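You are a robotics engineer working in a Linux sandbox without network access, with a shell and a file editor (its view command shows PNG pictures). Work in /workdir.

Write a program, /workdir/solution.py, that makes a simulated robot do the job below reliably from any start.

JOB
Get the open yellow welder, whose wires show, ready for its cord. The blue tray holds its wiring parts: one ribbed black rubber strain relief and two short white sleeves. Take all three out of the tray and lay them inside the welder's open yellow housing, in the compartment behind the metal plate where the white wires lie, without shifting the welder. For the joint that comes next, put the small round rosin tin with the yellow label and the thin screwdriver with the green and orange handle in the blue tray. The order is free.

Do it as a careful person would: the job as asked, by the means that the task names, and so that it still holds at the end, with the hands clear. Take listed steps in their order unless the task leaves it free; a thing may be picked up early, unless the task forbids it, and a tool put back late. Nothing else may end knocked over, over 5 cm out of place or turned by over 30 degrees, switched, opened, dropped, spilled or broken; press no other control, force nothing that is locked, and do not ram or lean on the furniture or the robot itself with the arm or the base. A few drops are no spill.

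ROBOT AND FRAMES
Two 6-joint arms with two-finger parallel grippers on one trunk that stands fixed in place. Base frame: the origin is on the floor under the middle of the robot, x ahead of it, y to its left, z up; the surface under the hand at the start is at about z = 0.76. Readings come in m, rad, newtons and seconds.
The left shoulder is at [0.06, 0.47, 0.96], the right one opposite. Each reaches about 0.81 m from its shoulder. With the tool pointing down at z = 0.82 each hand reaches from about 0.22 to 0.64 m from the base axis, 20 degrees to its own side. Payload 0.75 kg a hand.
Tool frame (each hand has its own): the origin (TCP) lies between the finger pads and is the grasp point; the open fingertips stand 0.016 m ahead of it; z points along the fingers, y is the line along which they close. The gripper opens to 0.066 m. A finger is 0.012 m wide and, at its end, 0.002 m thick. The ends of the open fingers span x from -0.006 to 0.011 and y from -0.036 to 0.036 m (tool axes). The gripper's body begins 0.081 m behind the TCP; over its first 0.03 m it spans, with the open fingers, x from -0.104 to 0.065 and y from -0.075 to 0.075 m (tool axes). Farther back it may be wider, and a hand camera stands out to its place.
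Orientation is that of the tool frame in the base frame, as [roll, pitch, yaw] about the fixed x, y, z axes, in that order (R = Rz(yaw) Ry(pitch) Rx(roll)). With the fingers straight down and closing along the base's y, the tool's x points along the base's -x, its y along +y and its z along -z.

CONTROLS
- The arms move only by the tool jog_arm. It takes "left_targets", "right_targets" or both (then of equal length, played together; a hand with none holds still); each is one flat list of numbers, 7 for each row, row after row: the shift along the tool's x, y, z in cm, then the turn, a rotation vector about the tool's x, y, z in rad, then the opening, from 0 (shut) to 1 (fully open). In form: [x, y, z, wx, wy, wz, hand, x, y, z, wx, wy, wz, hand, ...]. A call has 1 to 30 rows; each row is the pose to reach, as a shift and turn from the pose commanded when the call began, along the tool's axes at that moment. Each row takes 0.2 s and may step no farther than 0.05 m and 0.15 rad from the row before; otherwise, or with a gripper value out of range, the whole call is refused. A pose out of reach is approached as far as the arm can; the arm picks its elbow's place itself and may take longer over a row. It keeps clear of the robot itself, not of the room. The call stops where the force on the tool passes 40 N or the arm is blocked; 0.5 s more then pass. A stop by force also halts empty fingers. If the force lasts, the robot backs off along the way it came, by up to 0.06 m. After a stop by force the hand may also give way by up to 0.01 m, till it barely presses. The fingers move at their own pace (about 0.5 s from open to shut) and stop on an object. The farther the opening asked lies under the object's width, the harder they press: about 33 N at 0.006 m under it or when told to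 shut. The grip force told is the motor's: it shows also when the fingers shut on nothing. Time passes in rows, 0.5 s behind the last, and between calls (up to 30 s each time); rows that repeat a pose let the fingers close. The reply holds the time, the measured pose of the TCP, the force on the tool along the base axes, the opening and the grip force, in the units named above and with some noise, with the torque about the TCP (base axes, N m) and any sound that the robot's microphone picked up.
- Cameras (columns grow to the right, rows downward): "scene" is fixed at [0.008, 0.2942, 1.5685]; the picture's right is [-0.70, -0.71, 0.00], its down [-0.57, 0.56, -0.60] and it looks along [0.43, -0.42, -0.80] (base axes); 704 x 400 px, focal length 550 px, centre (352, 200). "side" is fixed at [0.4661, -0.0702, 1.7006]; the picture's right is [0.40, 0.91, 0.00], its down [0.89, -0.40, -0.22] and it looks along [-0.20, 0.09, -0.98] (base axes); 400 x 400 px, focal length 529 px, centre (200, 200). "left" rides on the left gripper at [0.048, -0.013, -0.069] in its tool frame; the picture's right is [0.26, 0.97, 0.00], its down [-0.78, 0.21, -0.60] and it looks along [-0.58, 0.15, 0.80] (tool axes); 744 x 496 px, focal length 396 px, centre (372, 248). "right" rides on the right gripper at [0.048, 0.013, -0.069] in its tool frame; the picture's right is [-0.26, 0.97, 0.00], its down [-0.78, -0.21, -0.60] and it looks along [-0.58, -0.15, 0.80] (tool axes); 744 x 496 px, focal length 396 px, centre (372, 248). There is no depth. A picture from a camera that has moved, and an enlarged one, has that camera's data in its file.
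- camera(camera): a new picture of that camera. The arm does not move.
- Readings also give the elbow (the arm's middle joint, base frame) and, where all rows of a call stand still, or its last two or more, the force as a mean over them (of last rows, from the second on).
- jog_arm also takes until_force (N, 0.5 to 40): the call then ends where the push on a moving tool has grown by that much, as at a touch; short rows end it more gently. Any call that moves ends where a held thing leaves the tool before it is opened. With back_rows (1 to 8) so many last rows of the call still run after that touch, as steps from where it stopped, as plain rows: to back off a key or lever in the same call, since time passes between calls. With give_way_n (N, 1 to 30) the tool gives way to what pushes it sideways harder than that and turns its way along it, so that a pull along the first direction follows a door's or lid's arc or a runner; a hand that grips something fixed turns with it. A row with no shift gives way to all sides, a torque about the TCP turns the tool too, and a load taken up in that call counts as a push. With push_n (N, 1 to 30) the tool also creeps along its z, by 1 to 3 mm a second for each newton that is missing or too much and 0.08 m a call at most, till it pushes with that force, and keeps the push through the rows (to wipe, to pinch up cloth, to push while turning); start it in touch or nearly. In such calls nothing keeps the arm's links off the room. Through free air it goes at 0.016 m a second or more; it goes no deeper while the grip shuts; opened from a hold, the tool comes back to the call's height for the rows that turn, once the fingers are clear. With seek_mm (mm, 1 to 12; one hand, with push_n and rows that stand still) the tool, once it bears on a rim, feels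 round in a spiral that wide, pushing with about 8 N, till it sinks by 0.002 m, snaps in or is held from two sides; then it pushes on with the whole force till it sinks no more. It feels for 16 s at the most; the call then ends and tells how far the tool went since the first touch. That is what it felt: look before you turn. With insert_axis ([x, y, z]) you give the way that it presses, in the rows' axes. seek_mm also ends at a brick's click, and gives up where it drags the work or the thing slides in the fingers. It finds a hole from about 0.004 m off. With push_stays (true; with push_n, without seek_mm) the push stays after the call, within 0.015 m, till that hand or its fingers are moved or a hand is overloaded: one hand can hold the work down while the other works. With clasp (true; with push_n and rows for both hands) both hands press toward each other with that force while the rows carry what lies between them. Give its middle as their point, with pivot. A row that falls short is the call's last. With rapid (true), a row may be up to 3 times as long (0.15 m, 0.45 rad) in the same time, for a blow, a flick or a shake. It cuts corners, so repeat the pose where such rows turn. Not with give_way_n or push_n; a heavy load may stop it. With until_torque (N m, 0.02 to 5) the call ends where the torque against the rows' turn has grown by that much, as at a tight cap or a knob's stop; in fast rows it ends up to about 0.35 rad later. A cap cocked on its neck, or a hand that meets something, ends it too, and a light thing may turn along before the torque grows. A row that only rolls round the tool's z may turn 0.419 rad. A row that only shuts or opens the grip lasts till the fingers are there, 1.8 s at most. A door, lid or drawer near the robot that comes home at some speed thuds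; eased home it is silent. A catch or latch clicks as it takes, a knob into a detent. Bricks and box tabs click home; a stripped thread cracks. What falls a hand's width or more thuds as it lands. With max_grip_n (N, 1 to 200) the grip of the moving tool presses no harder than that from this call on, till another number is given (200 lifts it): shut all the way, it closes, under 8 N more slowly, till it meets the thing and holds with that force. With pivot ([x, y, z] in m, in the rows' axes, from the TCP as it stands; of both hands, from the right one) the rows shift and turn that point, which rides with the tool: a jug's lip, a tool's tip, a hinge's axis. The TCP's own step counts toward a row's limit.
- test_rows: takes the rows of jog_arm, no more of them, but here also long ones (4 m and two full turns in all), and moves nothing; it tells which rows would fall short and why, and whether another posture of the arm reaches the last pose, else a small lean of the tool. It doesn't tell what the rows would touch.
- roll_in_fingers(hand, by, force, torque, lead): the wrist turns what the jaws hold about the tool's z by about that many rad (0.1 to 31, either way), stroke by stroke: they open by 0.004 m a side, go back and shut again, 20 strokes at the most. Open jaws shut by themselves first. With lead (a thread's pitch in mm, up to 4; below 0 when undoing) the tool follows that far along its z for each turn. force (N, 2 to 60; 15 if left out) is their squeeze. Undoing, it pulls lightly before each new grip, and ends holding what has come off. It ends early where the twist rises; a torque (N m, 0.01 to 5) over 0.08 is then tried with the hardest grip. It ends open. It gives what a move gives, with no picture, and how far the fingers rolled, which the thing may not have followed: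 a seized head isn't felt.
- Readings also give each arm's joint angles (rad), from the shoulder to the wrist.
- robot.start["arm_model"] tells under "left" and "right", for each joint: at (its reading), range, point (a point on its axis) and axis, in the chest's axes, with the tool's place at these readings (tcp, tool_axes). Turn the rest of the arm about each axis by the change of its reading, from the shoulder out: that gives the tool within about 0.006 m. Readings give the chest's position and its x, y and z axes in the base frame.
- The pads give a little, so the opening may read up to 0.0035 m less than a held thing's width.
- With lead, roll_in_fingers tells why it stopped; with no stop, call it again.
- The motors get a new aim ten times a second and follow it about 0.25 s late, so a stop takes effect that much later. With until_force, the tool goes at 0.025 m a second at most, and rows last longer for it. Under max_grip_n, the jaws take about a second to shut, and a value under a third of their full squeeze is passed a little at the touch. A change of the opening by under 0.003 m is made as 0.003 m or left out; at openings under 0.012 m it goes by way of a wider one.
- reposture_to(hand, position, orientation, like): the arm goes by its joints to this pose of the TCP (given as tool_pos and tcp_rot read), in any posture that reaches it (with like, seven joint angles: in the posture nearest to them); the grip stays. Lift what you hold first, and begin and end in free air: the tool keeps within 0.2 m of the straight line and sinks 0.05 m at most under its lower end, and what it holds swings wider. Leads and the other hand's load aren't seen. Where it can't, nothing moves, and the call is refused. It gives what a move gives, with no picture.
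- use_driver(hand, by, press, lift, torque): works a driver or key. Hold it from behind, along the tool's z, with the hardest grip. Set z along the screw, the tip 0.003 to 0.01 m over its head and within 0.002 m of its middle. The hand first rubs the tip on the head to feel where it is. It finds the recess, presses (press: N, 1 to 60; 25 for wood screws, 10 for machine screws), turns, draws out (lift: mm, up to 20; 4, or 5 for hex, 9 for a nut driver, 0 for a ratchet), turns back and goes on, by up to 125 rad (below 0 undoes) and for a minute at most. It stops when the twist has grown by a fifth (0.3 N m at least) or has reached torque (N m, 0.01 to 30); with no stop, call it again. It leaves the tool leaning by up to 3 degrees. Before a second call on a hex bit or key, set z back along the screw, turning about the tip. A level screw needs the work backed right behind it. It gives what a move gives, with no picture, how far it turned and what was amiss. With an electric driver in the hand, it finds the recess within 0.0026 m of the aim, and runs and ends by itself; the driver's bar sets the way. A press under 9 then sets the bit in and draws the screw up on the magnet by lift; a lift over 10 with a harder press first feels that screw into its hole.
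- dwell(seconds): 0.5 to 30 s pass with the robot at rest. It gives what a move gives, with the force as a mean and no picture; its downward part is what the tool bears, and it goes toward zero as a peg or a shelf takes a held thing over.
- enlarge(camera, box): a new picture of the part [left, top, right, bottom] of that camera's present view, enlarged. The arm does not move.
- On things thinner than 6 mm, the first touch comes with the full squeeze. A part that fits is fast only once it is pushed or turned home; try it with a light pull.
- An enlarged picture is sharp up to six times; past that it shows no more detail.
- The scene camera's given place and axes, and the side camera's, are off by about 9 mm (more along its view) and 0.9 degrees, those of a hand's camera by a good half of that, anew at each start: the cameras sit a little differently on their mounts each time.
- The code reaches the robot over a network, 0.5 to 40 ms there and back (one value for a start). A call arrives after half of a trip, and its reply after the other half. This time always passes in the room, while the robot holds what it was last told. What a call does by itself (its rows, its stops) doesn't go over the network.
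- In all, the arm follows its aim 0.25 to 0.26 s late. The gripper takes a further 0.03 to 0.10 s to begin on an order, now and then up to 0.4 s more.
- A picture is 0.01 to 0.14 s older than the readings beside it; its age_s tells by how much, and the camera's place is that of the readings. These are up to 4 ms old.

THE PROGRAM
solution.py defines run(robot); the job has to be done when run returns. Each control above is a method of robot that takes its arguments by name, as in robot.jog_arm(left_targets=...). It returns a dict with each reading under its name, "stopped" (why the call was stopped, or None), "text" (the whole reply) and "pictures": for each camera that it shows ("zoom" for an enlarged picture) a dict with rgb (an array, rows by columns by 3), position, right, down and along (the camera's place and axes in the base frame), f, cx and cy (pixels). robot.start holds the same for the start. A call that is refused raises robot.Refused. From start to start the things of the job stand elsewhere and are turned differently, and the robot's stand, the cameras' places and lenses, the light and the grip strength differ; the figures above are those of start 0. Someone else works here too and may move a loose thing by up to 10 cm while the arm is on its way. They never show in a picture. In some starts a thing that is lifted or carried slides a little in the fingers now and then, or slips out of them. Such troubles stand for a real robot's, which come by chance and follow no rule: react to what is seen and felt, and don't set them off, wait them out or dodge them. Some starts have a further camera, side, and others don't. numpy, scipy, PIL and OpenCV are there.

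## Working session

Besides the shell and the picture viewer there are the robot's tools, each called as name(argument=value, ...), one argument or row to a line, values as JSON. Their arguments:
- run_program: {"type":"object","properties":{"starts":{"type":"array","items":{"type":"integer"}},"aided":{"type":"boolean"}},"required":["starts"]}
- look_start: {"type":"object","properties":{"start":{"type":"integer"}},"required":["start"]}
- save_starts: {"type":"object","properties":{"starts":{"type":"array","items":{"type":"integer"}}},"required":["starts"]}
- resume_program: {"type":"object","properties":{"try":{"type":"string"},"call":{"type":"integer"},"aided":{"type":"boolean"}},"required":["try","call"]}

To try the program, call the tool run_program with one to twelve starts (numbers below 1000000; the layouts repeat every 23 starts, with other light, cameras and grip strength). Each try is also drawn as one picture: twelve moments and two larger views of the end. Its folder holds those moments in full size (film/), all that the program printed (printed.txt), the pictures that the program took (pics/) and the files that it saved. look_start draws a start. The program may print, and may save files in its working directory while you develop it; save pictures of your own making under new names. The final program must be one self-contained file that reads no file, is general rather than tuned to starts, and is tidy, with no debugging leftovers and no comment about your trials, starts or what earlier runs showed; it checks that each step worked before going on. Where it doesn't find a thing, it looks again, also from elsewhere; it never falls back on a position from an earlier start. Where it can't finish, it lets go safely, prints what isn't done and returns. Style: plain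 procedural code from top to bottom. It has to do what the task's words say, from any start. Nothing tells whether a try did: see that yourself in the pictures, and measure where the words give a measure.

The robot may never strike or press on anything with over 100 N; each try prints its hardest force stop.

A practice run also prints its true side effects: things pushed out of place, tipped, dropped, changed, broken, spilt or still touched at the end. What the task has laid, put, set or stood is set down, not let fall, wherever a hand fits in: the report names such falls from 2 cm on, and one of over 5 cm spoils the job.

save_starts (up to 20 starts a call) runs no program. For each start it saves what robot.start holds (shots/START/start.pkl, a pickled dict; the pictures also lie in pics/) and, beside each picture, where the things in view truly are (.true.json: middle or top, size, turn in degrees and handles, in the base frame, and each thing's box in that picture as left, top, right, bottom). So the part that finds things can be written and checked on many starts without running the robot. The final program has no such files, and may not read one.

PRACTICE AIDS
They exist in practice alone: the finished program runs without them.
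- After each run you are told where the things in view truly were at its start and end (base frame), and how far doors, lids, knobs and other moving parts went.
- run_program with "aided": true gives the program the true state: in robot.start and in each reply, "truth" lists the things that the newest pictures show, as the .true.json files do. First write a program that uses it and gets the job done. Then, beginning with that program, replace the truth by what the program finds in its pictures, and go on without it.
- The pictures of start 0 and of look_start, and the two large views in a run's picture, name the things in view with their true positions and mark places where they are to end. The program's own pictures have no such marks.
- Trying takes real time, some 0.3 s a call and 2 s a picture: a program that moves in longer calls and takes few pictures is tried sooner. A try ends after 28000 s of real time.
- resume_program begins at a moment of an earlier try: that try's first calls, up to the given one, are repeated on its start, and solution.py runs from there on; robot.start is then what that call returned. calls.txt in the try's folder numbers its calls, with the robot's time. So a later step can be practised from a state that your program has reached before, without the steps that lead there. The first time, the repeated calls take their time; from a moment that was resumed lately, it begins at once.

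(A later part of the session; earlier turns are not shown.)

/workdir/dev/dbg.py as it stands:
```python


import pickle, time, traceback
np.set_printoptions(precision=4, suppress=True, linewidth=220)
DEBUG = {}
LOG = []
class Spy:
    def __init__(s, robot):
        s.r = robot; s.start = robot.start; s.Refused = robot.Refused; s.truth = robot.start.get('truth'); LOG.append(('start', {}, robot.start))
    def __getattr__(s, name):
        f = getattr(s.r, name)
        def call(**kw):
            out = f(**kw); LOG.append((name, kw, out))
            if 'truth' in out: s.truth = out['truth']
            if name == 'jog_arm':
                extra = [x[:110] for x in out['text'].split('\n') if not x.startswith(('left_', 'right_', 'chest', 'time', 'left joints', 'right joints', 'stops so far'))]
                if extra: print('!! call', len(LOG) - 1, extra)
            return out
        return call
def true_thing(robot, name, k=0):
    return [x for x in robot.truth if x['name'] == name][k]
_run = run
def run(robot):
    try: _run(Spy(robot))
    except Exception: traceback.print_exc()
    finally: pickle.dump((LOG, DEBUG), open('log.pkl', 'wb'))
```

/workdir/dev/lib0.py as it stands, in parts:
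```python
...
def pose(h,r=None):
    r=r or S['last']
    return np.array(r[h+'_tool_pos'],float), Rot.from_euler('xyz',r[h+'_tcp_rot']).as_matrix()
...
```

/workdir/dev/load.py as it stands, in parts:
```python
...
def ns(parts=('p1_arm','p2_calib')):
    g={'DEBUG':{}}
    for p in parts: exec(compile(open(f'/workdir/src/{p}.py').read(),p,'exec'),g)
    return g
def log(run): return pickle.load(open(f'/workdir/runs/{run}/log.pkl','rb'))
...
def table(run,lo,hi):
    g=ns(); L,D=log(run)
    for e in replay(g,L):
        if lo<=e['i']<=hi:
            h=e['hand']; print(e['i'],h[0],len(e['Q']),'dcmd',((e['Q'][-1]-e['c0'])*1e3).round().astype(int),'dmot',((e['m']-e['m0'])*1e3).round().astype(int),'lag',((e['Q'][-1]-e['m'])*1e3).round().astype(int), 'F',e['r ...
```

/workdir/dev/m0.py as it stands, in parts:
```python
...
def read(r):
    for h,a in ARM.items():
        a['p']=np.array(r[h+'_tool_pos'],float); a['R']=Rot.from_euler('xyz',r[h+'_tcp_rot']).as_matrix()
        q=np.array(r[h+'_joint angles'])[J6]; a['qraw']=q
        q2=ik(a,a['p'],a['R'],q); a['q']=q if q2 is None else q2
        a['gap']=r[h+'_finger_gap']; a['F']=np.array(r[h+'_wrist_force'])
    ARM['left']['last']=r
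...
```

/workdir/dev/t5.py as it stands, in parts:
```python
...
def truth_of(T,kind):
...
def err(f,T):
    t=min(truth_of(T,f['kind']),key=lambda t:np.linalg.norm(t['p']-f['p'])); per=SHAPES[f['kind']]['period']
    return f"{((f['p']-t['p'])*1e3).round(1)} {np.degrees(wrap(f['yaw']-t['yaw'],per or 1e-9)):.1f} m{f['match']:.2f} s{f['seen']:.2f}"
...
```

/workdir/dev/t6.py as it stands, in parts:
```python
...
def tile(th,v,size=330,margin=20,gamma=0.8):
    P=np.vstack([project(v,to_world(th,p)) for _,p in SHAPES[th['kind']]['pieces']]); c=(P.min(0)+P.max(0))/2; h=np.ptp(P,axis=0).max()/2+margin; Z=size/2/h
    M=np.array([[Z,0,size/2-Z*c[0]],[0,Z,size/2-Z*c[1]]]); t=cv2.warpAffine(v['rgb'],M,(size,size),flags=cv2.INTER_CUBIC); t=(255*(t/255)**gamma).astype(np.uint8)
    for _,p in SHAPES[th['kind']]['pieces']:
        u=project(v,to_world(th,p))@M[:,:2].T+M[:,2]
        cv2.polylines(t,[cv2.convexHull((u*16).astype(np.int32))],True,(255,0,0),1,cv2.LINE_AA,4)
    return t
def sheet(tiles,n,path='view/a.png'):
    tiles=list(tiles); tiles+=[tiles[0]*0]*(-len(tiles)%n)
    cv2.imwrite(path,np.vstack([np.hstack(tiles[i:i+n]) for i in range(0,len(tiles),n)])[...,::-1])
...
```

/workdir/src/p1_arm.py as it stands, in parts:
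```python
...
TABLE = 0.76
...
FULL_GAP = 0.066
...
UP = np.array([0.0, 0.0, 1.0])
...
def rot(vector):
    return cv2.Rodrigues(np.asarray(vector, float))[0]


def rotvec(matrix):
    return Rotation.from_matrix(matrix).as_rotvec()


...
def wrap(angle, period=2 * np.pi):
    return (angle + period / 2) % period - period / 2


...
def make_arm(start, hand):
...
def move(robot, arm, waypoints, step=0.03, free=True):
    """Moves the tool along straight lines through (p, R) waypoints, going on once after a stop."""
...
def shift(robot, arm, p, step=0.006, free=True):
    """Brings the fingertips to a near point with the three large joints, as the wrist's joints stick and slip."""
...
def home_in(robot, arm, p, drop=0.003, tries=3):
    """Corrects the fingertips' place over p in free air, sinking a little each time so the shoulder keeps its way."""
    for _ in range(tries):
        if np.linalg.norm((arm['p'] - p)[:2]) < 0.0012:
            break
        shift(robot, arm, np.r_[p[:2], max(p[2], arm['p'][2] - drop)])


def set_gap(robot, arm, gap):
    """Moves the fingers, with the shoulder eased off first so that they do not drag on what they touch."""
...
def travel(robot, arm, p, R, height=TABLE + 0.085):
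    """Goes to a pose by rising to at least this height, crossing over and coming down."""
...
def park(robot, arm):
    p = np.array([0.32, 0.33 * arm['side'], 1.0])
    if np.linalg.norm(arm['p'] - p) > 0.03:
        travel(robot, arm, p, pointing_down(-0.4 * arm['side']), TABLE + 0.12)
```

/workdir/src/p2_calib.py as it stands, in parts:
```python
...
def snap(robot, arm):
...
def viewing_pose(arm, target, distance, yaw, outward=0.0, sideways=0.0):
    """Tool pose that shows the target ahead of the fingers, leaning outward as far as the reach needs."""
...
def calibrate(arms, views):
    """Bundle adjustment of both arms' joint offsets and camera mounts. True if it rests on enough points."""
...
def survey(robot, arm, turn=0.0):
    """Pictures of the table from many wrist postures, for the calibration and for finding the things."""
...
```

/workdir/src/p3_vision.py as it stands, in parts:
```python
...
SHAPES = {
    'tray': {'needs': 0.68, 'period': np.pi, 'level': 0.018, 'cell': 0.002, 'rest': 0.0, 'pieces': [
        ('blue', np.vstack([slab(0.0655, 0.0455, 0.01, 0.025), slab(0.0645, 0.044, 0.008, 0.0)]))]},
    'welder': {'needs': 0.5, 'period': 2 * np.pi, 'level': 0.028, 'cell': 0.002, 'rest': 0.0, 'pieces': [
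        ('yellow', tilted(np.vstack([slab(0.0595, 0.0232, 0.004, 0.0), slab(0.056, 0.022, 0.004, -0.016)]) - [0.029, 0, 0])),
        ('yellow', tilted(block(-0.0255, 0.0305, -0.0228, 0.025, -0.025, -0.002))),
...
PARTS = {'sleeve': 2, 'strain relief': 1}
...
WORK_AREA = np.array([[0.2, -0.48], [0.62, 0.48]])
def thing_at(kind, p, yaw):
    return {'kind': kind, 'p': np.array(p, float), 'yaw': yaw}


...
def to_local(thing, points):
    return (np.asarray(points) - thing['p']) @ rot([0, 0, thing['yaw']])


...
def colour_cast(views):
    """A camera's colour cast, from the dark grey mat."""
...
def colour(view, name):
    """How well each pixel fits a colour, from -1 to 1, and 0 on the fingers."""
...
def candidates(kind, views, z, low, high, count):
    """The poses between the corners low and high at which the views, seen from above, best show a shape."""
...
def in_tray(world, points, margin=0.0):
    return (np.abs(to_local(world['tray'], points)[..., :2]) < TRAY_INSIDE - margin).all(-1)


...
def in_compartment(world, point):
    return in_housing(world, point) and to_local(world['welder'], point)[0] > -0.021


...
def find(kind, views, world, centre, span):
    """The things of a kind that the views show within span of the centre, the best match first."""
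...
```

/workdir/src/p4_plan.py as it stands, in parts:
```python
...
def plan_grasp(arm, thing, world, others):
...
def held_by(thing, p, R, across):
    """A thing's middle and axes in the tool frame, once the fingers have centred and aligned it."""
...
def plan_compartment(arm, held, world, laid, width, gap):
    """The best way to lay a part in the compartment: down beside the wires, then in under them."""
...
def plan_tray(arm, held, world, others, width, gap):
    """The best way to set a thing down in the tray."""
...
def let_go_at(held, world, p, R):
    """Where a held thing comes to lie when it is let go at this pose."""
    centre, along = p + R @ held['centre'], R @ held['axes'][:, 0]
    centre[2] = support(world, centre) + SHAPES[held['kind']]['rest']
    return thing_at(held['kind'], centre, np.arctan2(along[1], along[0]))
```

```bash
cd /workdir && cat > src/p5_job.py <<'E'


# ---------------------------------------------------------------- looking

def look(robot, arm, target, yaws, distance=0.2):
    """Close pictures of a place on the table from several sides, the nearest side first."""
    poses = [viewing_pose(arm, np.r_[target[:2], TABLE + 0.015], distance, yaw) for yaw in yaws]
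    poses = sorted([pose for pose in poses if pose is not None], key=lambda pose: -np.trace(pose[1].T @ arm['R']))
    return [snap(robot, arm) for p, R in poses if travel(robot, arm, p, R)]


def side_yaws(arm, turn=0.0):
    return arm['side'] * (np.array([-1.7, 1.1]) + turn)


def arm_for(arms, p):
    return arms[0] if p[1] > -0.03 else arms[1]


def is_seen(thing):
    return thing['match'] > SHAPES[thing['kind']]['needs'] and thing['seen'] > 0.5


def track(world, kind, views, centre, span):
    """Updates the pose of one of the large things. False if the views do not show it."""
    found = [fit(world[kind], views)] if kind in world else []
    if not found or not is_seen(found[0]) or np.linalg.norm(found[0]['p'] - world[kind]['p']) > 0.008:
        found = find(kind, views, world, centre, span)
    if found:
        world[kind] = found[0]
    return bool(found)


def search(robot, arms, world, kind):
    """Looks for one of the large things where it was last, then over the whole work area."""
    places = [world[kind]['p']] if kind in world else []
    places += sorted([np.array([x, y, TABLE]) for x in (0.33, 0.5) for y in (-0.3, -0.1, 0.1, 0.3)],
                     key=lambda place: np.linalg.norm(place - places[0]) if places else 0)
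    for i, place in enumerate(places):
        arm = use(robot, arms, arm_for(arms, place))
        views = look(robot, arm, place, side_yaws(arm), 0.3 if i else 0.22)
        if views and track(world, kind, views, place, 0.15):
            if np.linalg.norm((world[kind]['p'] - place)[:2]) < 0.04:
                return True
            arm = use(robot, arms, arm_for(arms, world[kind]['p']))
            views = look(robot, arm, world[kind]['p'], side_yaws(arm), 0.22)
            if views and track(world, kind, views, world[kind]['p'], 0.12):
                return True
    return False


def use(robot, arms, arm):
    """Clears the other arm out of the way of this one."""
    park(robot, arms[1] if arm is arms[0] else arms[0])
    return arm


def loose_parts(views, world, centre, span):
    return [part for kind in PARTS for part in find(kind, views, world, centre, span)]


# ---------------------------------------------------------------- picking up and setting down

def hover(robot, arm, p, R, height):
    """Comes to rest at this height straight over p."""
    spot = np.r_[p[:2], height]
    if not travel(robot, arm, spot + 0.014 * UP, R, height + 0.014 if holds_something(arm) else TABLE + 0.085):
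        return False
    shift(robot, arm, spot + 0.005 * UP)
    home_in(robot, arm, spot)
    return np.linalg.norm(arm['p'] - spot) < 0.012


def lower(robot, arm, p):
    """Sinks to p in short stages, each of which corrects the one before, until something bears the tool."""
    stalls = 0
    while arm['p'][2] > p[2] + 0.001 and stalls < 2:
        before = arm['p'][2]
        stages = np.ceil((before - p[2]) / 0.009)
        goal = np.r_[p[:2], before - (before - p[2]) / stages]
        shift(robot, arm, goal, 0.004, free=stages > 1)
        stalls += arm['p'][2] > before - 0.3 * (before - goal[2])


def holds_something(arm):
    return arm['gap_asked'] == 0 and arm['gap'] > 0.0012


def withdraw(robot, arm):
    """Draws the fingers back along their own length, and up."""
    shift(robot, arm, arm['p'] - 0.02 * arm['R'][:, 2], 0.005, free=False)
    move(robot, arm, [(np.r_[arm['p'][:2], max(arm['p'][2], TABLE + 0.075)], arm['R'])])


def pick_up(robot, arm, world, thing, others, height, checked):
    """Grips a thing and lifts it to this height. Returns how it is held, or None with the hand empty and clear."""
    grasp = plan_grasp(arm, thing, world, others)
    if not np.isfinite(grasp['cost']):
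        return None
    set_gap(robot, arm, grasp['gap'])
    if not hover(robot, arm, grasp['p'] - grasp['way'], grasp['R'], max(TABLE + 0.035, grasp['p'][2] + 0.02)):
        return None
    now = fit(thing, [snap(robot, arm)])
    if not checked and (now['match'] < 0.6 * thing['match'] or np.linalg.norm(now['p'] - thing['p']) > 0.005):
        return None
    lower(robot, arm, grasp['p'] - grasp['way'])
    if grasp['way'].any():
        shift(robot, arm, grasp['p'], 0.004, free=False)
    if arm['p'][2] < grasp['p'][2] + 0.005:
        held = held_by(thing, arm['p'], arm['R'], grasp['across'])
        set_gap(robot, arm, 0.0)
        if holds_something(arm) and -0.007 < arm['gap'] - grasp['width'] < 0.003:
            shift(robot, arm, np.r_[arm['p'][:2], height], free=False)
            if holds_something(arm):
                return dict(held, width=arm['gap'] + 0.002)
        set_gap(robot, arm, grasp['gap'])
    withdraw(robot, arm)
    return None


def release_gap(held):
    return min(max(0.012, held['width'] + 0.005), FULL_GAP)


def set_down(robot, arm, world, held, plan, height):
    """Carries the held thing to a planned pose and lets go. Returns where it lies, or None if it was lost."""
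    start, thing = plan['p'] - plan['way'], None
    if hover(robot, arm, start, plan['R'], height) and holds_something(arm):
        lower(robot, arm, start)
        for share in (0.6, 1.0) if plan['way'].any() else ():
            shift(robot, arm, start + share * plan['way'], 0.004, free=False)
    if holds_something(arm):
        thing = let_go_at(held, world, arm['p'], arm['R'])
    set_gap(robot, arm, release_gap(held))
    withdraw(robot, arm)
    return thing


# ---------------------------------------------------------------- the job

def lay_parts(robot, arms, world):
    """Lays the wiring parts in the welder's compartment. Returns those that are there."""
    laid, doubted = [], None
    for attempt in range(12):
        arm = use(robot, arms, arms[0])
        centre = (world['tray']['p'] + world['welder']['p']) / 2
        views = look(robot, arm, centre, side_yaws(arm))
        for kind in ('tray', 'welder'):
            if not track(world, kind, views, centre, 0.15):
                search(robot, arms, world, kind)
        parts = [part for part in loose_parts(views, world, centre, 0.14) if not in_compartment(world, part['p'])]
        if not parts:
            break
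        costs = [plan_grasp(arm, part, world, [other for other in parts if other is not part])['cost']
                 + 12 * (part['kind'] != 'sleeve') for part in parts]
        part = parts.pop(int(np.argmin(costs)))
        checked = doubted is not None and np.linalg.norm(part['p'] - doubted['p']) < 0.003
        held, doubted = pick_up(robot, arm, world, part, parts, TABLE + 0.043, checked), part
        if held:
            plan = plan_compartment(arm, held, world, laid, held['width'], release_gap(held))
            part = set_down(robot, arm, world, held, plan, TABLE + 0.043)
            if part and in_compartment(world, part['p']):
                laid.append(part)
    return laid


def stow(robot, arms, world, kind):
    """Puts the tin or the screwdriver in the tray. True once it is seen there."""
    doubted, height = None, TABLE + (0.04 if kind == 'tin' else 0.05)
    for attempt in range(6):
        if not search(robot, arms, world, kind):
            return False
        thing = world[kind]
        if in_tray(world, thing['p']):
            return True
        arm = use(robot, arms, arm_for(arms, thing['p']))
        track(world, 'tray', look(robot, arm, world['tray']['p'], side_yaws(arm)), world['tray']['p'], 0.15)
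        checked = doubted is not None and np.linalg.norm(thing['p'] - doubted['p']) < 0.003
        held, doubted = pick_up(robot, arm, world, thing, [], height, checked), thing
        if held:
            plan = plan_tray(arm, held, world, [], held['width'], release_gap(held))
            world[kind] = set_down(robot, arm, world, held, plan, height) or thing
    return False


def get_ready(robot, arms):
    """Calibrates the arms and finds the large things. Returns them by kind."""
    views, world = [], {}
    for arm in arms:
        park(robot, arm)
    for turn in (0.0, 0.25):
        for arm in arms:
            views += survey(robot, arm, turn)
        if calibrate(arms, views):
            break
    for arm in arms:
        arm['cast'] = colour_cast([view for view in views if view['arm'] is arm])
    for kind in ('tray', 'welder', 'tin', 'screwdriver'):
        if not track(world, kind, views, WORK_AREA.mean(0), 0.5):
            search(robot, arms, world, kind)
    return world


def run(robot):
    arms = [make_arm(robot.start, hand) for hand in ('left', 'right')]
    world = get_ready(robot, arms)
    laid = lay_parts(robot, arms, world)
    print('laid', len(laid))
    for kind in ('tin', 'screwdriver'):
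        print(kind, stow(robot, arms, world, kind))
    for arm in arms:
        park(robot, arm)
E
cat > dev/trace.py <<'E'


# ---- development tracing
def mm(x): return (np.array(x)*1e3).round(1).tolist()
NAMES={'tray':'parts tray','welder':'open welder','tin':'rosin tin','screwdriver':'small screwdriver','sleeve':'insulating sleeve','strain relief':'spare strain relief'}
def _truth(kind):
    out=[]
    for t in (SPY[0].truth or []):
        if t['name']==NAMES[kind]:
            p=np.array(t['centre']); y=np.radians(t['yaw'])
            if kind=='welder': y+=np.pi/2; p=p+rot([0,0,y])@[0.027,-0.0275,0]
            if kind in('welder','tray'): p[2]=TABLE
            if kind=='tin': p[2]-=0.01
            out.append(thing_at(kind,p,y))
    return out
def _err(f):
    T=_truth(f['kind'])
    s=f"{f['kind'][:6]} m{f.get('match',0):.2f}"
    if not T: return s+f" at{mm(f['p'])}"
    t=min(T,key=lambda t:np.linalg.norm(t['p']-f['p'])); per=SHAPES[f['kind']]['period']
    return s+f" e{mm(f['p']-t['p'])} {np.degrees(wrap(f['yaw']-t['yaw'],per or 1e-9)):.0f}"
def _eul(R): r,p,y=Rotation.from_matrix(R).as_euler('xyz'); return np.array([wrap(y+np.pi),p,-wrap(r+np.pi)]).round(2).tolist()
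def _wrap(name,after):
    f=globals()[name]
    def g(*a,**k):
        r=f(*a,**k); s=after(r,*a,**k)
        if s: print(f'[{len(LOG)-1}]',name,s)
        return r
    globals()[name]=g
def _keep(v,*a): DEBUG.setdefault('snaps',[]).append((len(LOG)-1,{k:x for k,x in v.items() if k!='colours'}))
_wrap('snap',_keep)
_wrap('calibrate',lambda r,arms,views:(DEBUG.update(arms=arms),f"{r} {len(views)} min good {DEBUG['good'].min():.0f}")[1])
_wrap('track',lambda r,world,kind,*a:(DEBUG.update(world=world),f"{r} "+(_err(world[kind]) if kind in world else kind))[1])
_wrap('loose_parts',lambda r,views,world,*a:' | '.join(_err(p)+(' IN' if in_compartment(world,p['p']) else '') for p in r) or 'none')
_wrap('hover',lambda r,robot,arm,p,R,h:f"{r} {mm(arm['p']-np.r_[p[:2],h])} R{_eul(R)} dR{np.degrees(rotvec(R.T@arm['R'])).round(1).tolist()} gap {arm['gap']}")
_wrap('lower',lambda r,robot,arm,p:f"{mm(arm['p']-p)} gap {arm['gap']}")
_wrap('pick_up',lambda r,robot,arm,world,thing,*a:f"{thing['kind']} "+(f"centre {mm(r['centre'])} gap {arm['gap']}" if r else 'FAILED'))
_wrap('plan_compartment',lambda r,arm,held,world,*a:f"cost {r['cost']:.1f} at {mm(to_local(world['welder'],r['p']+r['R']@held['centre']))}" if 'p' in r else 'inf')
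_wrap('plan_tray',lambda r,arm,held,world,*a:f"cost {r['cost']:.1f} at {mm(to_local(world['tray'],r['p']+r['R']@held['centre']))}")
_wrap('set_down',lambda r,robot,arm,world,held,plan,*a:(f"{mm(to_local(world['welder' if r['kind'] in PARTS else 'tray'],r['p']))}" if r else 'LOST'))
_fit=fit
def fit(thing,views,*a,**k):
    r=_fit(thing,views,*a,**k)
    import sys
    if sys._getframe(1).f_code.co_name=='pick_up': print(f'[{len(LOG)-1}]   hover fit',_err(r),'moved',mm(r['p']-thing['p']),'seen',round(r['seen'],2))
    return r
E
sed -i "s/^LOG = \[\]/LOG = []; SPY = []/; s/s.r = robot; s.start/SPY.append(s); s.r = robot; s.start/" dev/dbg.py
cat > build.sh <<'E'
#!/bin/bash
cd /workdir
if [ "$1" = final ]; then cat src/p1_arm.py src/p2_calib.py src/p3_vision.py src/p4_plan.py src/p5_job.py | grep -v 'DEBUG.update' > solution.py
else cat src/p1_arm.py src/p2_calib.py src/p3_vision.py src/p4_plan.py src/p5_job.py dev/dbg.py dev/trace.py $1 > solution.py; fi
python -c "import ast;ast.parse(open('/workdir/solution.py').read())"
E
chmod +x build.sh; ./build.sh
```

```text
(no output)
```

run_program(
  starts=[0],
  aided=true,
)

```text
start 0: the program ran to its end; ended at 697 s after 332 calls; force stops 0; side effects: none; picture: runs/012_start0/film.png
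truly, at the start (base frame, m): spare strain relief middle [0.37, -0.02, 0.772], turned -90.0 degrees; open welder middle [0.473, 0.063, 0.786], turned -90.0 degrees; insulating sleeve middle [0.37, 0.01, 0.766], turned 0.0 degrees; insulating sleeve middle [0.37, 0.035, 0.766], turned 0.0 degrees; rosin tin middle [0.39, 0.14, 0.77], turned -90.0 degrees; parts tray middle [0.365, 0.009, 0.772], turned -90.0 degrees; small screwdriver middle [0.437, -0.19, 0.766], turned -82.0 degrees; rosin tin lid middle [0.39, 0.14, 0.779], turned -90.0 degrees; heater plate middle [0.647, -0.209, 0.771], turned -92.0 degrees; heater plate middle [0.716, -0.227, 0.771], turned -91.0 degrees; short screw middle [0.635, 0.11, 0.762], turned 20.0 degrees; housing cover middle [0.698, 0.144, 0.808], turned -86.0 degrees; long-nose pliers middle [0.714, -0.417, 0.766], turned -35.0 degrees; pliers handle middle [0.71, -0.38, 0.766], turned to 0.0 degrees (shut 0.0, open 28.0); heater plate middle [0.784, -0.186, 0.771], turned -88.0 degrees; closed welder middle [0.694, 0.218, 0.786], turned -86.0 degrees
truly, at the end (base frame, m): spare strain relief middle [0.369, -0.015, 0.771], turned -122.0 degrees; open welder middle [0.48, 0.063, 0.786], turned -87.0 degrees; insulating sleeve middle [0.499, 0.052, 0.769], turned 12.0 degrees; insulating sleeve middle [0.501, 0.041, 0.771], turned 13.0 degrees; rosin tin middle [0.371, 0.037, 0.774], turned -100.0 degrees; parts tray middle [0.376, 0.016, 0.772], turned -88.0 degrees; small screwdriver middle [0.406, 0.028, 0.78], turned 81.0 degrees; rosin tin lid middle [0.371, 0.037, 0.783], turned -100.0 degrees; heater plate middle [0.647, -0.209, 0.771], turned -92.0 degrees; short screw middle [0.66, 0.39, 0.762], turned 160.0 degrees
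truly, parts that move: pliers handle turns from 0 (shut) to 28 (open) degrees: 0 at the start, 0 to 0 on the way, 0 at the end; parts scale tare button slides from 0 (shut) to 2 (open) mm: -0 at the start, -0 to -0 on the way, -0 at the end
, 0.5, -0.0] dR[-1.0, 0.7, 0.3] gap 0.0189
[167]   hover fit sleeve m0.79 e[2.7, -2.1, 0.3] -2 moved [1.1, 0.0, 0.0] seen 1.0
[171] lower [0.3, -0.2, 0.8] gap 0.0189
[175] pick_up sleeve centre [-5.0, 0.0, 2.8] gap 0.0032
[175] plan_compartment cost 3.2 at [-10.0, 6.0, 22.2]
[177] hover True [0.1, -0.7, 4.4] R[0.23, 0.6, -0.0] dR[-0.2, 0.2, 0.0] gap 0.0032
[181] lower [-1.3, 0.0, -0.3] gap 0.0032
[187] set_down [-9.8, 6.3, 13.4]
[191] track False tray m0.94 e[0.9, -2.2, 0.0] -0
[195] track False tray m0.94 e[0.9, -2.2, 0.0] -0
[199] track True tray m0.97 e[0.9, -1.2, 0.0] -1
[203] track False tray m0.97 e[0.9, -1.2, 0.0] -1
[208] track True tray m0.94 e[1.9, -3.2, 0.0] 1
[213] track False tray m0.94 e[1.9, -3.2, 0.0] 1
[217] track False tray m0.94 e[1.9, -3.2, 0.0] 1
[222] track False tray m0.94 e[1.9, -3.2, 0.0] 1
[228] track False tray m0.94 e[1.9, -3.2, 0.0] 1
[233] track False tray m0.94 e[1.9, -3.2, 0.0] 1
[239] track True tray m0.92 e[-0.1, -3.0, 0.0] 0
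[244] track False tray m0.92 e[-0.1, -3.0, 0.0] 0
[249] track True tray m0.93 e[0.9, -2.7, 0.0] -0
[254] track False tray m0.93 e[0.9, -2.7, 0.0] -0
[254] track True welder m0.56 e[1.7, -2.5, 0.0] -1
[254] loose_parts sleeve m0.51 e[4.4, -0.2, 2.8] 11 IN
laid 2
[258] track True tin m0.88 e[2.5, -2.5, -0.0] -0
[262] track False tray m0.93 e[0.9, -2.7, 0.0] -0
[266] hover True [1.1, -0.4, 5.8] R[0.0, 0.15, -0.0] dR[-0.6, 0.1, 0.0] gap 0.0656
[267]   hover fit tin m0.68 e[2.5, -2.0, -0.0] -0 moved [0.0, 0.5, 0.0] seen 1.0
[271] lower [0.5, -1.2, -0.2] gap 0.0656
[276] pick_up tin centre [-0.2, 0.0, 5.8] gap 0.0634
[276] plan_tray cost 3.2 at [20.0, 6.0, 6.3]
[279] hover True [-0.7, -0.4, 1.2] R[0.03, 0.12, 0.12] dR[-0.9, 0.5, 0.1] gap 0.0634
[284] lower [0.2, -0.5, 10.2] gap 0.0634
[288] set_down [19.7, 6.0, 3.8]
[292] track True tin m0.94 e[1.8, -2.0, -0.2] 0
tin True
[297] track True screwd m0.87 e[1.0, -1.7, 1.0] 0
[301] track True tray m0.70 e[1.6, -3.0, 0.0] -0
[305] hover True [1.0, 0.3, 8.0] R[-1.42, 0.0, -0.0] dR[0.2, -0.4, -0.1] gap 0.0301
[306]   hover fit screwd m0.82 e[1.5, -1.5, 1.0] 0 moved [0.5, 0.3, 0.0] seen 1.0
[311] lower [-0.2, -0.2, -0.4] gap 0.0301
[315] pick_up screwdriver centre [-34.0, -0.0, -3.6] gap 0.0122
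[315] plan_tray cost 3.1 at [11.0, -30.0, 28.4]
[317] hover True [-0.3, -0.6, 3.7] R[1.38, 0.3, -0.0] dR[-0.2, 0.9, 0.3] gap 0.0122
[322] lower [0.4, -0.7, 0.2] gap 0.0122
[326] set_down [11.0, -30.9, 10.8]
[331] track True screwd m0.55 e[2.7, -5.1, -9.2] -1
screwdriver True
```

```bash
cd /workdir && head -c 4200 runs/012_start0/printed.txt
```

```text
[38] calibrate True 16 min good 27
[38] track True tray m0.95 e[2.0, -2.7, 0.0] 1
[38] track True welder m0.62 e[2.0, -2.0, 0.0] -1
[38] track True tin m0.94 e[2.8, -2.3, -0.0] -0
[38] track True screwd m0.77 e[1.0, -1.5, 1.0] -0
[42] track False tray m0.95 e[2.0, -2.7, 0.0] 1
[46] track True tray m0.95 e[1.3, -2.7, 0.0] -0
[46] track True welder m0.56 e[2.0, -1.8, 0.0] -1
[46] loose_parts sleeve m0.70 e[1.8, -2.0, 0.3] 3 | sleeve m0.69 e[2.2, -1.8, 0.3] 3 | sleeve m0.63 e[136.1, -134.7, -3.5] -83 | sleeve m0.51 e[135.0, -115.5, -3.5] -89
[50] hover True [-0.2, 0.5, 2.5] R[0.04, 0.5, -0.0] dR[-1.0, 0.2, 0.2] gap 0.0192
[51]   hover fit sleeve m0.72 e[4.6, -2.0, 0.3] -2 moved [2.8, 0.0, 0.0] seen 1.0
[59] lower [0.1, -0.1, 1.2] gap 0.0192
[64] pick_up sleeve FAILED
[68] track True tray m0.91 e[1.1, -1.0, 0.0] -0
[68] track True welder m0.59 e[2.0, -3.0, 0.0] -2
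[68] loose_parts sleeve m0.72 e[2.0, -2.4, 0.3] 1 | sleeve m0.71 e[2.8, -2.6, 0.3] 2
[71] hover True [1.0, 0.2, 5.8] R[0.04, 0.5, -0.0] dR[-0.5, 0.0, 0.3] gap 0.0189
[72]   hover fit sleeve m0.77 e[3.5, -2.6, 0.3] 2 moved [0.7, 0.0, 0.0] seen 1.0
[78] lower [0.4, -0.7, 1.0] gap 0.0189
[81] pick_up sleeve centre [-4.8, 0.0, 3.0] gap 0.0029
[81] plan_compartment cost 3.3 at [-10.0, 6.0, 22.0]
[85] hover True [0.3, 0.0, 0.1] R[0.23, 0.6, -0.0] dR[-0.7, 0.2, 0.2] gap 0.0029
[88] lower [1.5, -1.4, -0.3] gap 0.0029
[94] set_down [-9.5, 5.0, 13.6]
[98] track False tray m0.91 e[2.1, -7.0, 0.0] -0
[102] track False tray m0.91 e[2.1, -7.0, 0.0] -0
[106] track True tray m0.96 e[-0.1, -1.0, 0.0] -1
[110] track False tray m0.96 e[-0.1, -1.0, 0.0] -1
[115] track True tray m0.94 e[1.9, -2.5, 0.0] 0
[120] track False tray m0.94 e[1.9, -2.5, 0.0] 0
[124] track False tray m0.94 e[1.9, -2.5, 0.0] 0
[129] track False tray m0.94 e[1.9, -2.5, 0.0] 0
[135] track False tray m0.94 e[1.9, -2.5, 0.0] 0
[141] track True tray m0.92 e[-0.1, -2.0, 0.0] 1
[146] track False tray m0.92 e[-0.1, -2.0, 0.0] 1
[151] track False tray m0.92 e[-0.1, -2.0, 0.0] 1
[156] track True tray m0.94 e[0.9, -2.2, 0.0] -0
[161] track False tray m0.94 e[0.9, -2.2, 0.0] -0
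[161] track True welder m0.56 e[1.7, -2.0, 0.0] -1
[161] loose_parts sleeve m0.82 e[1.7, -2.1, 0.3] -2 | sleeve m0.58 e[3.1, -0.7, 2.8] 6 IN
[166] hover True [-0.1, -0.6, 0.8] R[-0.12, 0.5, -0.0] dR[-1.0, 0.7, 0.3] gap 0.0189
[167]   hover fit sleeve m0.79 e[2.7, -2.1, 0.3] -2 moved [1.1, 0.0, 0.0] seen 1.0
[171] lower [0.3, -0.2, 0.8] gap 0.0189
[175] pick_up sleeve centre [-5.0, 0.0, 2.8] gap 0.0032
[175] plan_compartment cost 3.2 at [-10.0, 6.0, 22.2]
[177] hover True [0.1, -0.7, 4.4] R[0.23, 0.6, -0.0] dR[-0.2, 0.2, 0.0] gap 0.0032
[181] lower [-1.3, 0.0, -0.3] gap 0.0032
[187] set_down [-9.8, 6.3, 13.4]
[191] track False tray m0.94 e[0.9, -2.2, 0.0] -0
[195] track False tray m0.94 e[0.9, -2.2, 0.0] -0
[199] track True tray m0.97 e[0.9, -1.2, 0.0] -1
[203] track False tray m0.97 e[0.9, -1.2, 0.0] -1
[208] track True tray m0.94 e[1.9, -3.2, 0.0] 1
[213] track False tray m0.94 e[1.9, -3.2, 0.0] 1
[217] track False tray m0.94 e[1.9, -3.2, 0.0] 1
[222] track False tray m0.94 e[1.9, -3.2, 0.0] 1
[228] track False tray m0.94 e[1.9, -3.2, 0.0] 1
[233] track False tray m0.94 e[1.9, -3.2, 0.0] 1
[239] track True tray m0.92 e[-0.1, -3.0, 0.0] 0
[244] track False tray m0.92 e[-0.1, -3.0, 0.0] 0
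[249] track True tray m0.93 e[0.9, -2.7, 0.0] -0
[254] track False tray m0.93 e[0.9, -2.7, 0.0] -0
[254] track True welder m0.56 e[1.7, -2.5, 0.0] -1
[254] loose_parts sleeve m0.51 e[4.4, -0.2, 2.8] 11 IN
laid 2
[258] track True tin m0.88 e[2.5, -2.5, -0.0] -0
[262] track False tray m0.93 e[0.9, -2.7, 0.0] -0
[266] hover True [1.1, -0.4, 5.8] R[0.0, 0.15, -0.0] dR[-0.6, 0.1, 0.0] gap 0.0656
[267]   hover fit tin m0.68 e[2.5, -2.0, -0.0] -0 moved [0.0, 0.5, 0.0] seen 1.0
[271] lower [0.5, -1.2, -0.2] gap 0.0656
[276] pick_up tin centre [-0.2, 0.0, 5.8] gap 0.0634
[276] plan_tray cost 3.2 at [20.0, 6.0, 6.3]
[279] hover True [-0.7, -0.4, 1.2] R[0.03, 0.12, 0.12] dR[-0.9, 0.5, 0.1] gap 0.0634
[284] lower [0.2, -0.5, 10.2] gap 0.0634
[288] set_down [19.7, 6.0, 3.8]
[292] track True tin m0.94 e[1.8, -2.0, -0.2] 0
tin True
[297] track True screwd m0.87 e[1.0, -1.7, 1.0] 0
[3
```

View /workdir/runs/012_start0/film.png

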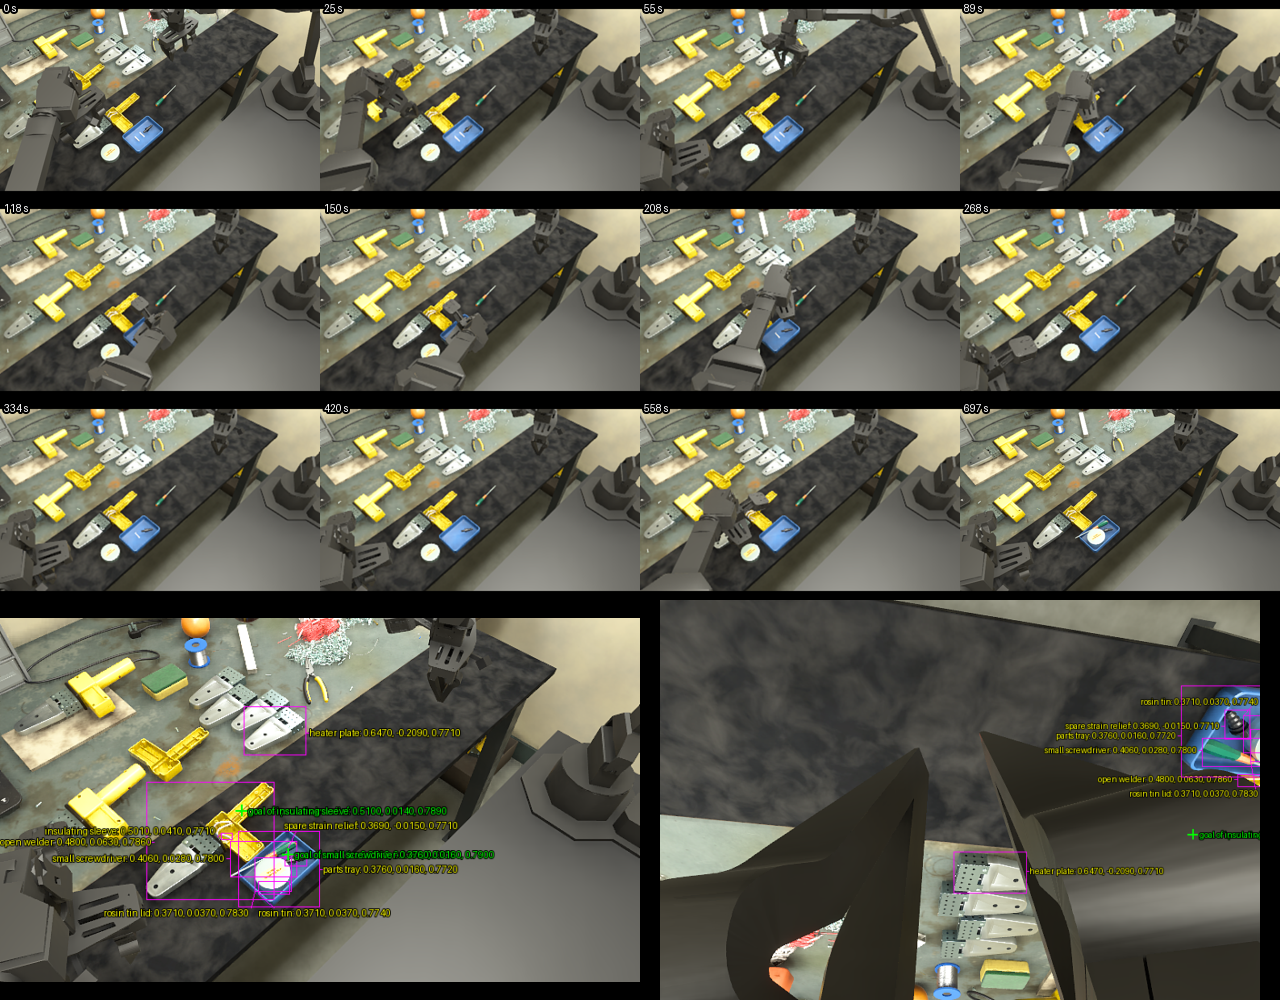

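```bash
cd /workdir && cat > dev/hist.py <<'E'
import sys; sys.path.insert(0,'dev')
from load import *
def hist(run,names=('parts tray','open welder')):
    L,D=log(run); last={}
    for i,(n,kw,r) in enumerate(L):
        for t in r.get('truth',[]):
            if t['name'] in names:
                v=np.r_[np.array(t['centre'])*1e3,t['yaw']]
                if t['name'] not in last or np.abs(v-last[t['name']]).max()>1.1: print(i,n,t['name'],v.round(1)); last[t['name']]=v
if __name__=='__main__':
    hist(sys.argv[1],sys.argv[2:] or ('parts tray','open welder'))
E
python dev/hist.py 012_start0; python -c "
import sys; sys.path.insert(0,'dev')
from load import *
table('012_start0',50,66)
L,D=log('012_start0')
import cv2
S=dict(D['snaps']); print(list(S)[14:30])
ks=[k for k in S if 38<k<=51]
ims=[S[k]['rgb'] for k in ks][:6]; print(ks)
ims+= [ims[0]*0]*(6-len(ims))
cv2.imwrite('view/a.png',cv2.resize(np.vstack([np.hstack(ims[:3]),np.hstack(ims[3:6])]),None,fx=.7,fy=.7,interpolation=cv2.INTER_AREA)[...,::-1])
"
```

```text
0 start open welder [473.  63. 786. -90.]
0 start parts tray [365.   9. 772. -90.]
55 jog_arm parts tray [366.   6. 772. -90.]
56 jog_arm parts tray [367.   4. 772. -90.]
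61 jog_arm open welder [480.  63. 786. -87.]
61 jog_arm parts tray [376.  10. 772. -87.]
79 jog_arm parts tray [375.  16. 772. -88.]
50 l 2 dcmd [ 1  9 -7 -3 -2  4] dmot [  1  13 -11  -1   0   0] lag [  2  -4 -20  -1   1  -1] F [-7.4, 16.8, 4.8] 1.32 0.0192
52 l 3 dcmd [ -2  21 -11  -1   0   0] dmot [  0  21 -15  -3   1   4] lag [  0  -4 -16   1   0  -5] F [-8.6, 18.4, 3.8] 1.3 0.0192
53 l 4 dcmd [ 1 19 -9 -3  1  4] dmot [  0  22 -16   0   3   1] lag [ 1 -7 -8 -1 -2 -2] F [-7.5, 19.1, 3.5] 1.29 0.0192
54 l 4 dcmd [  1  20 -10   0   3   1] dmot [ 0 19 -8  1  1  0] lag [  2  -6 -10  -2   1  -1] F [-7.0, 15.4, 4.5] 1.28 0.0192
55 l 3 dcmd [ 2 10 -5  1  1  0] dmot [ 3 10 -3 -1 -1  1] lag [  0  -7 -12   0   2  -2] F [-8.0, 20.4, 4.2] 1.28 0.0192
56 l 3 dcmd [-4 11 -5 -1 -1  1] dmot [  0  10 -14  -1   5  -3] lag [-4 -5 -4  0 -3  2] F [-8.5, 21.0, 6.1] 1.26 0.0192
57 l 2 dcmd [ 3  2 12 -1  5 -3] dmot [ 2  0  7 -3  0 -2] lag [-3 -3  1  2  1  1] F [-0.7, 0.6, 2.2] 1.27 0.0189
58 l 4 dcmd [ -1   0 -15  -3   0  -2] dmot [-1  0  3 -1 -2  1] lag [ -3  -2 -16  -1   4  -2] F [-6.4, 13.8, 5.0] 1.27 0.0192
59 l 2 dcmd [ 2 -1  2 -1 -2  1] dmot [0 0 0 0 0 0] lag [ -1  -3 -14  -1   1  -1] F [-6.5, 13.3, 5.4] 1.27 0.0192
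60 l 2 dcmd [  0 -31   9   0   0   0] dmot [0 0 0 0 1 0] lag [ -1 -34  -5  -1   0  -1] F [-2.3, 6.5, -2.4] 1.27 0.0192
61 l 3 dcmd [0 0 0 0 0 0] dmot [ 1  0 -3  1  5 -1] lag [ -2 -34  -2  -2  -4  -1] F [-2.9, 6.4, -2.7] 1.27 0.0
62 l 3 dcmd [0 0 0 0 0 0] dmot [0 0 0 0 0 0] lag [ -2 -34  -2  -2  -4   0] F [3.1, -5.7, 0.0] 1.27 0.0189
63 l 5 dcmd [ 20 -59  44   1   6  -1] dmot [ 19 -41  38  -1   4   3] lag [ -1 -53   4   0  -3  -4] F [9.6, -20.1, -8.1] 1.31 0.0189
64 l 5 dcmd [  0 -83 -43  41 110 -76] dmot [  0 -88 -18  39  98 -74] lag [ -1 -48 -22   2   9  -6] F [0.7, 1.1, -8.9] 1.29 0.0189
65 l 14 dcmd [-278   49 -263  543  127  572] dmot [-276    6 -269  542  135  563] lag [ -2  -4 -16   3   1   3] F [-13.9, 16.2, -0.9] 1.02 0.0189
[35, 37, 40, 42, 44, 46, 51, 66, 68, 72, 96, 98, 100, 102, 104, 106]
[40, 42, 44, 46, 51]
```

View /workdir/view/a.png

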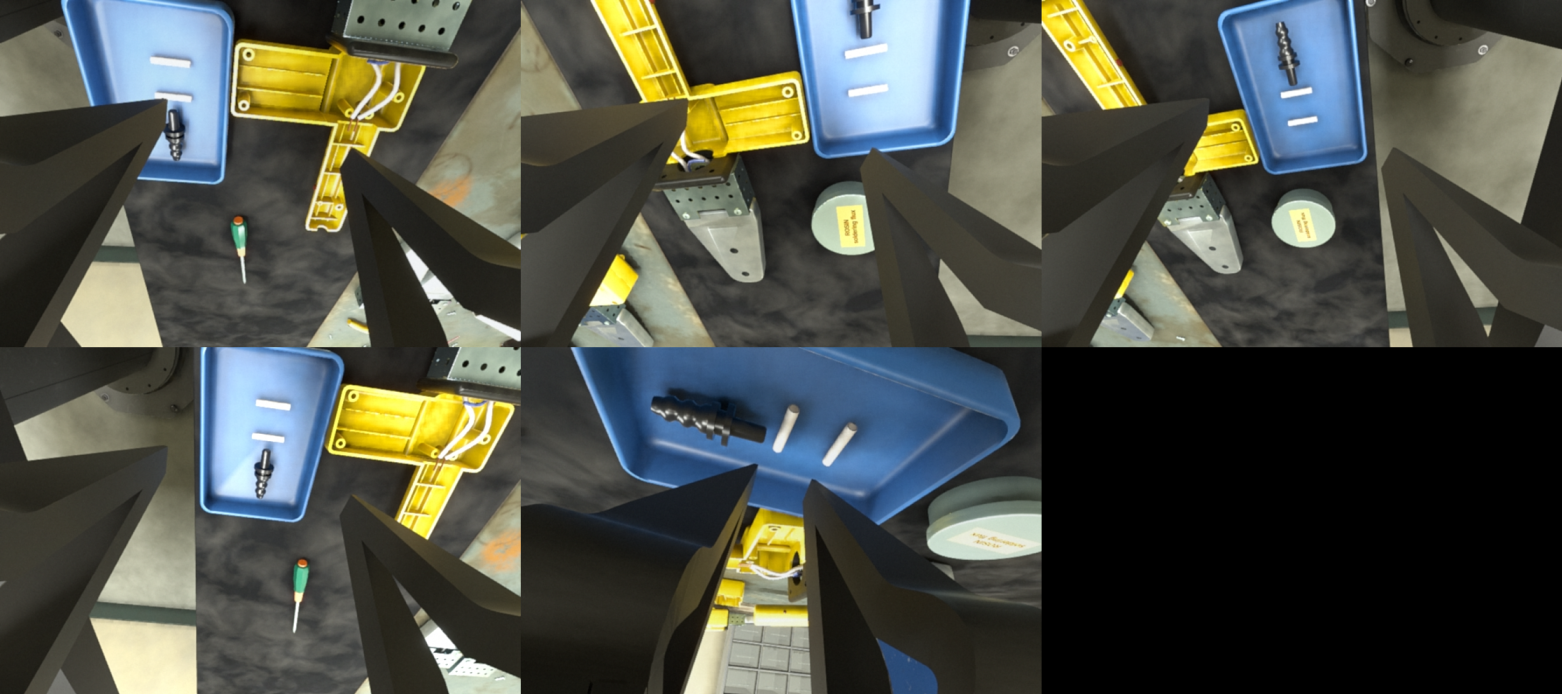

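```bash
cd /workdir && python dev/hist.py 012_start0 'spare strain relief' | head; cat > dev/t11.py <<'E'
import sys; sys.path.insert(0,'dev')
import t5
from load import *
globals().update(ns(('p1_arm','p2_calib','p3_vision','p4_plan','p5_job')))
from t6 import tile,sheet
L,D=log('012_start0'); S=dict(D['snaps'])
tiles=[]
for ks in [(44,46),(66,68),(252,254)]:
    V=[S[k] for k in ks]; T=L[ks[1]][2]['truth']
    W={k:t5.truth_of(T,k)[0] for k in ('tray','welder')}
    C=candidates('strain relief',V,TABLE+0.0113,W['tray']['p'][:2]-0.1,W['tray']['p'][:2]+0.1,8)
    print(ks,[(c['p'][:2]*1e3).round().tolist() for c in C],[t['p'] for t in t5.truth_of(T,'strain relief')])
    for t in t5.truth_of(T,'strain relief'):
        f=fit(t,V); print(t5.err(f,T))
        for v in V:
            tiles.append(tile(f,v,300)); m=dict(v); m['rgb']=np.repeat((colour(v,'black')[...,None]*127+128).astype(np.uint8),3,2); tiles.append(tile(f,m,300,gamma=1))
sheet(tiles,4)
E
python dev/t11.py
```

```text
0 start spare strain relief [370. -20. 772. -90.]
55 jog_arm spare strain relief [ 366.  -21.  772. -104.]
57 jog_arm spare strain relief [ 364.  -19.  776. -117.]
58 jog_arm spare strain relief [ 363.  -26.  771. -125.]
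61 jog_arm spare strain relief [ 370.  -20.  771. -123.]
79 jog_arm spare strain relief [ 368.  -14.  771. -122.]
(44, 46) [[423.0, -12.0], [372.0, -22.0], [312.0, 59.0], [440.0, -3.0], [356.0, -75.0], [375.0, 87.0], [314.0, 31.0], [383.0, -75.0]] [array([ 0.37 , -0.02 ,  0.772])]
[ 2. -3.  0.] -1.0 m0.42 s1.00
(66, 68) [[356.0, 86.0], [432.0, -17.0], [321.0, -13.0], [432.0, 67.0]] [array([ 0.369, -0.02 ,  0.771])]
[ -4. -12.   0.] 0.0 m0.35 s0.17
(252, 254) [[418.0, 110.0], [448.0, 58.0], [435.0, -16.0], [371.0, -16.0], [401.0, 96.0], [431.0, 73.0], [325.0, -14.0], [437.0, 67.0]] [array([ 0.369, -0.015,  0.771])]
[2. 0. 0.] 0.0 m0.45 s1.00
```

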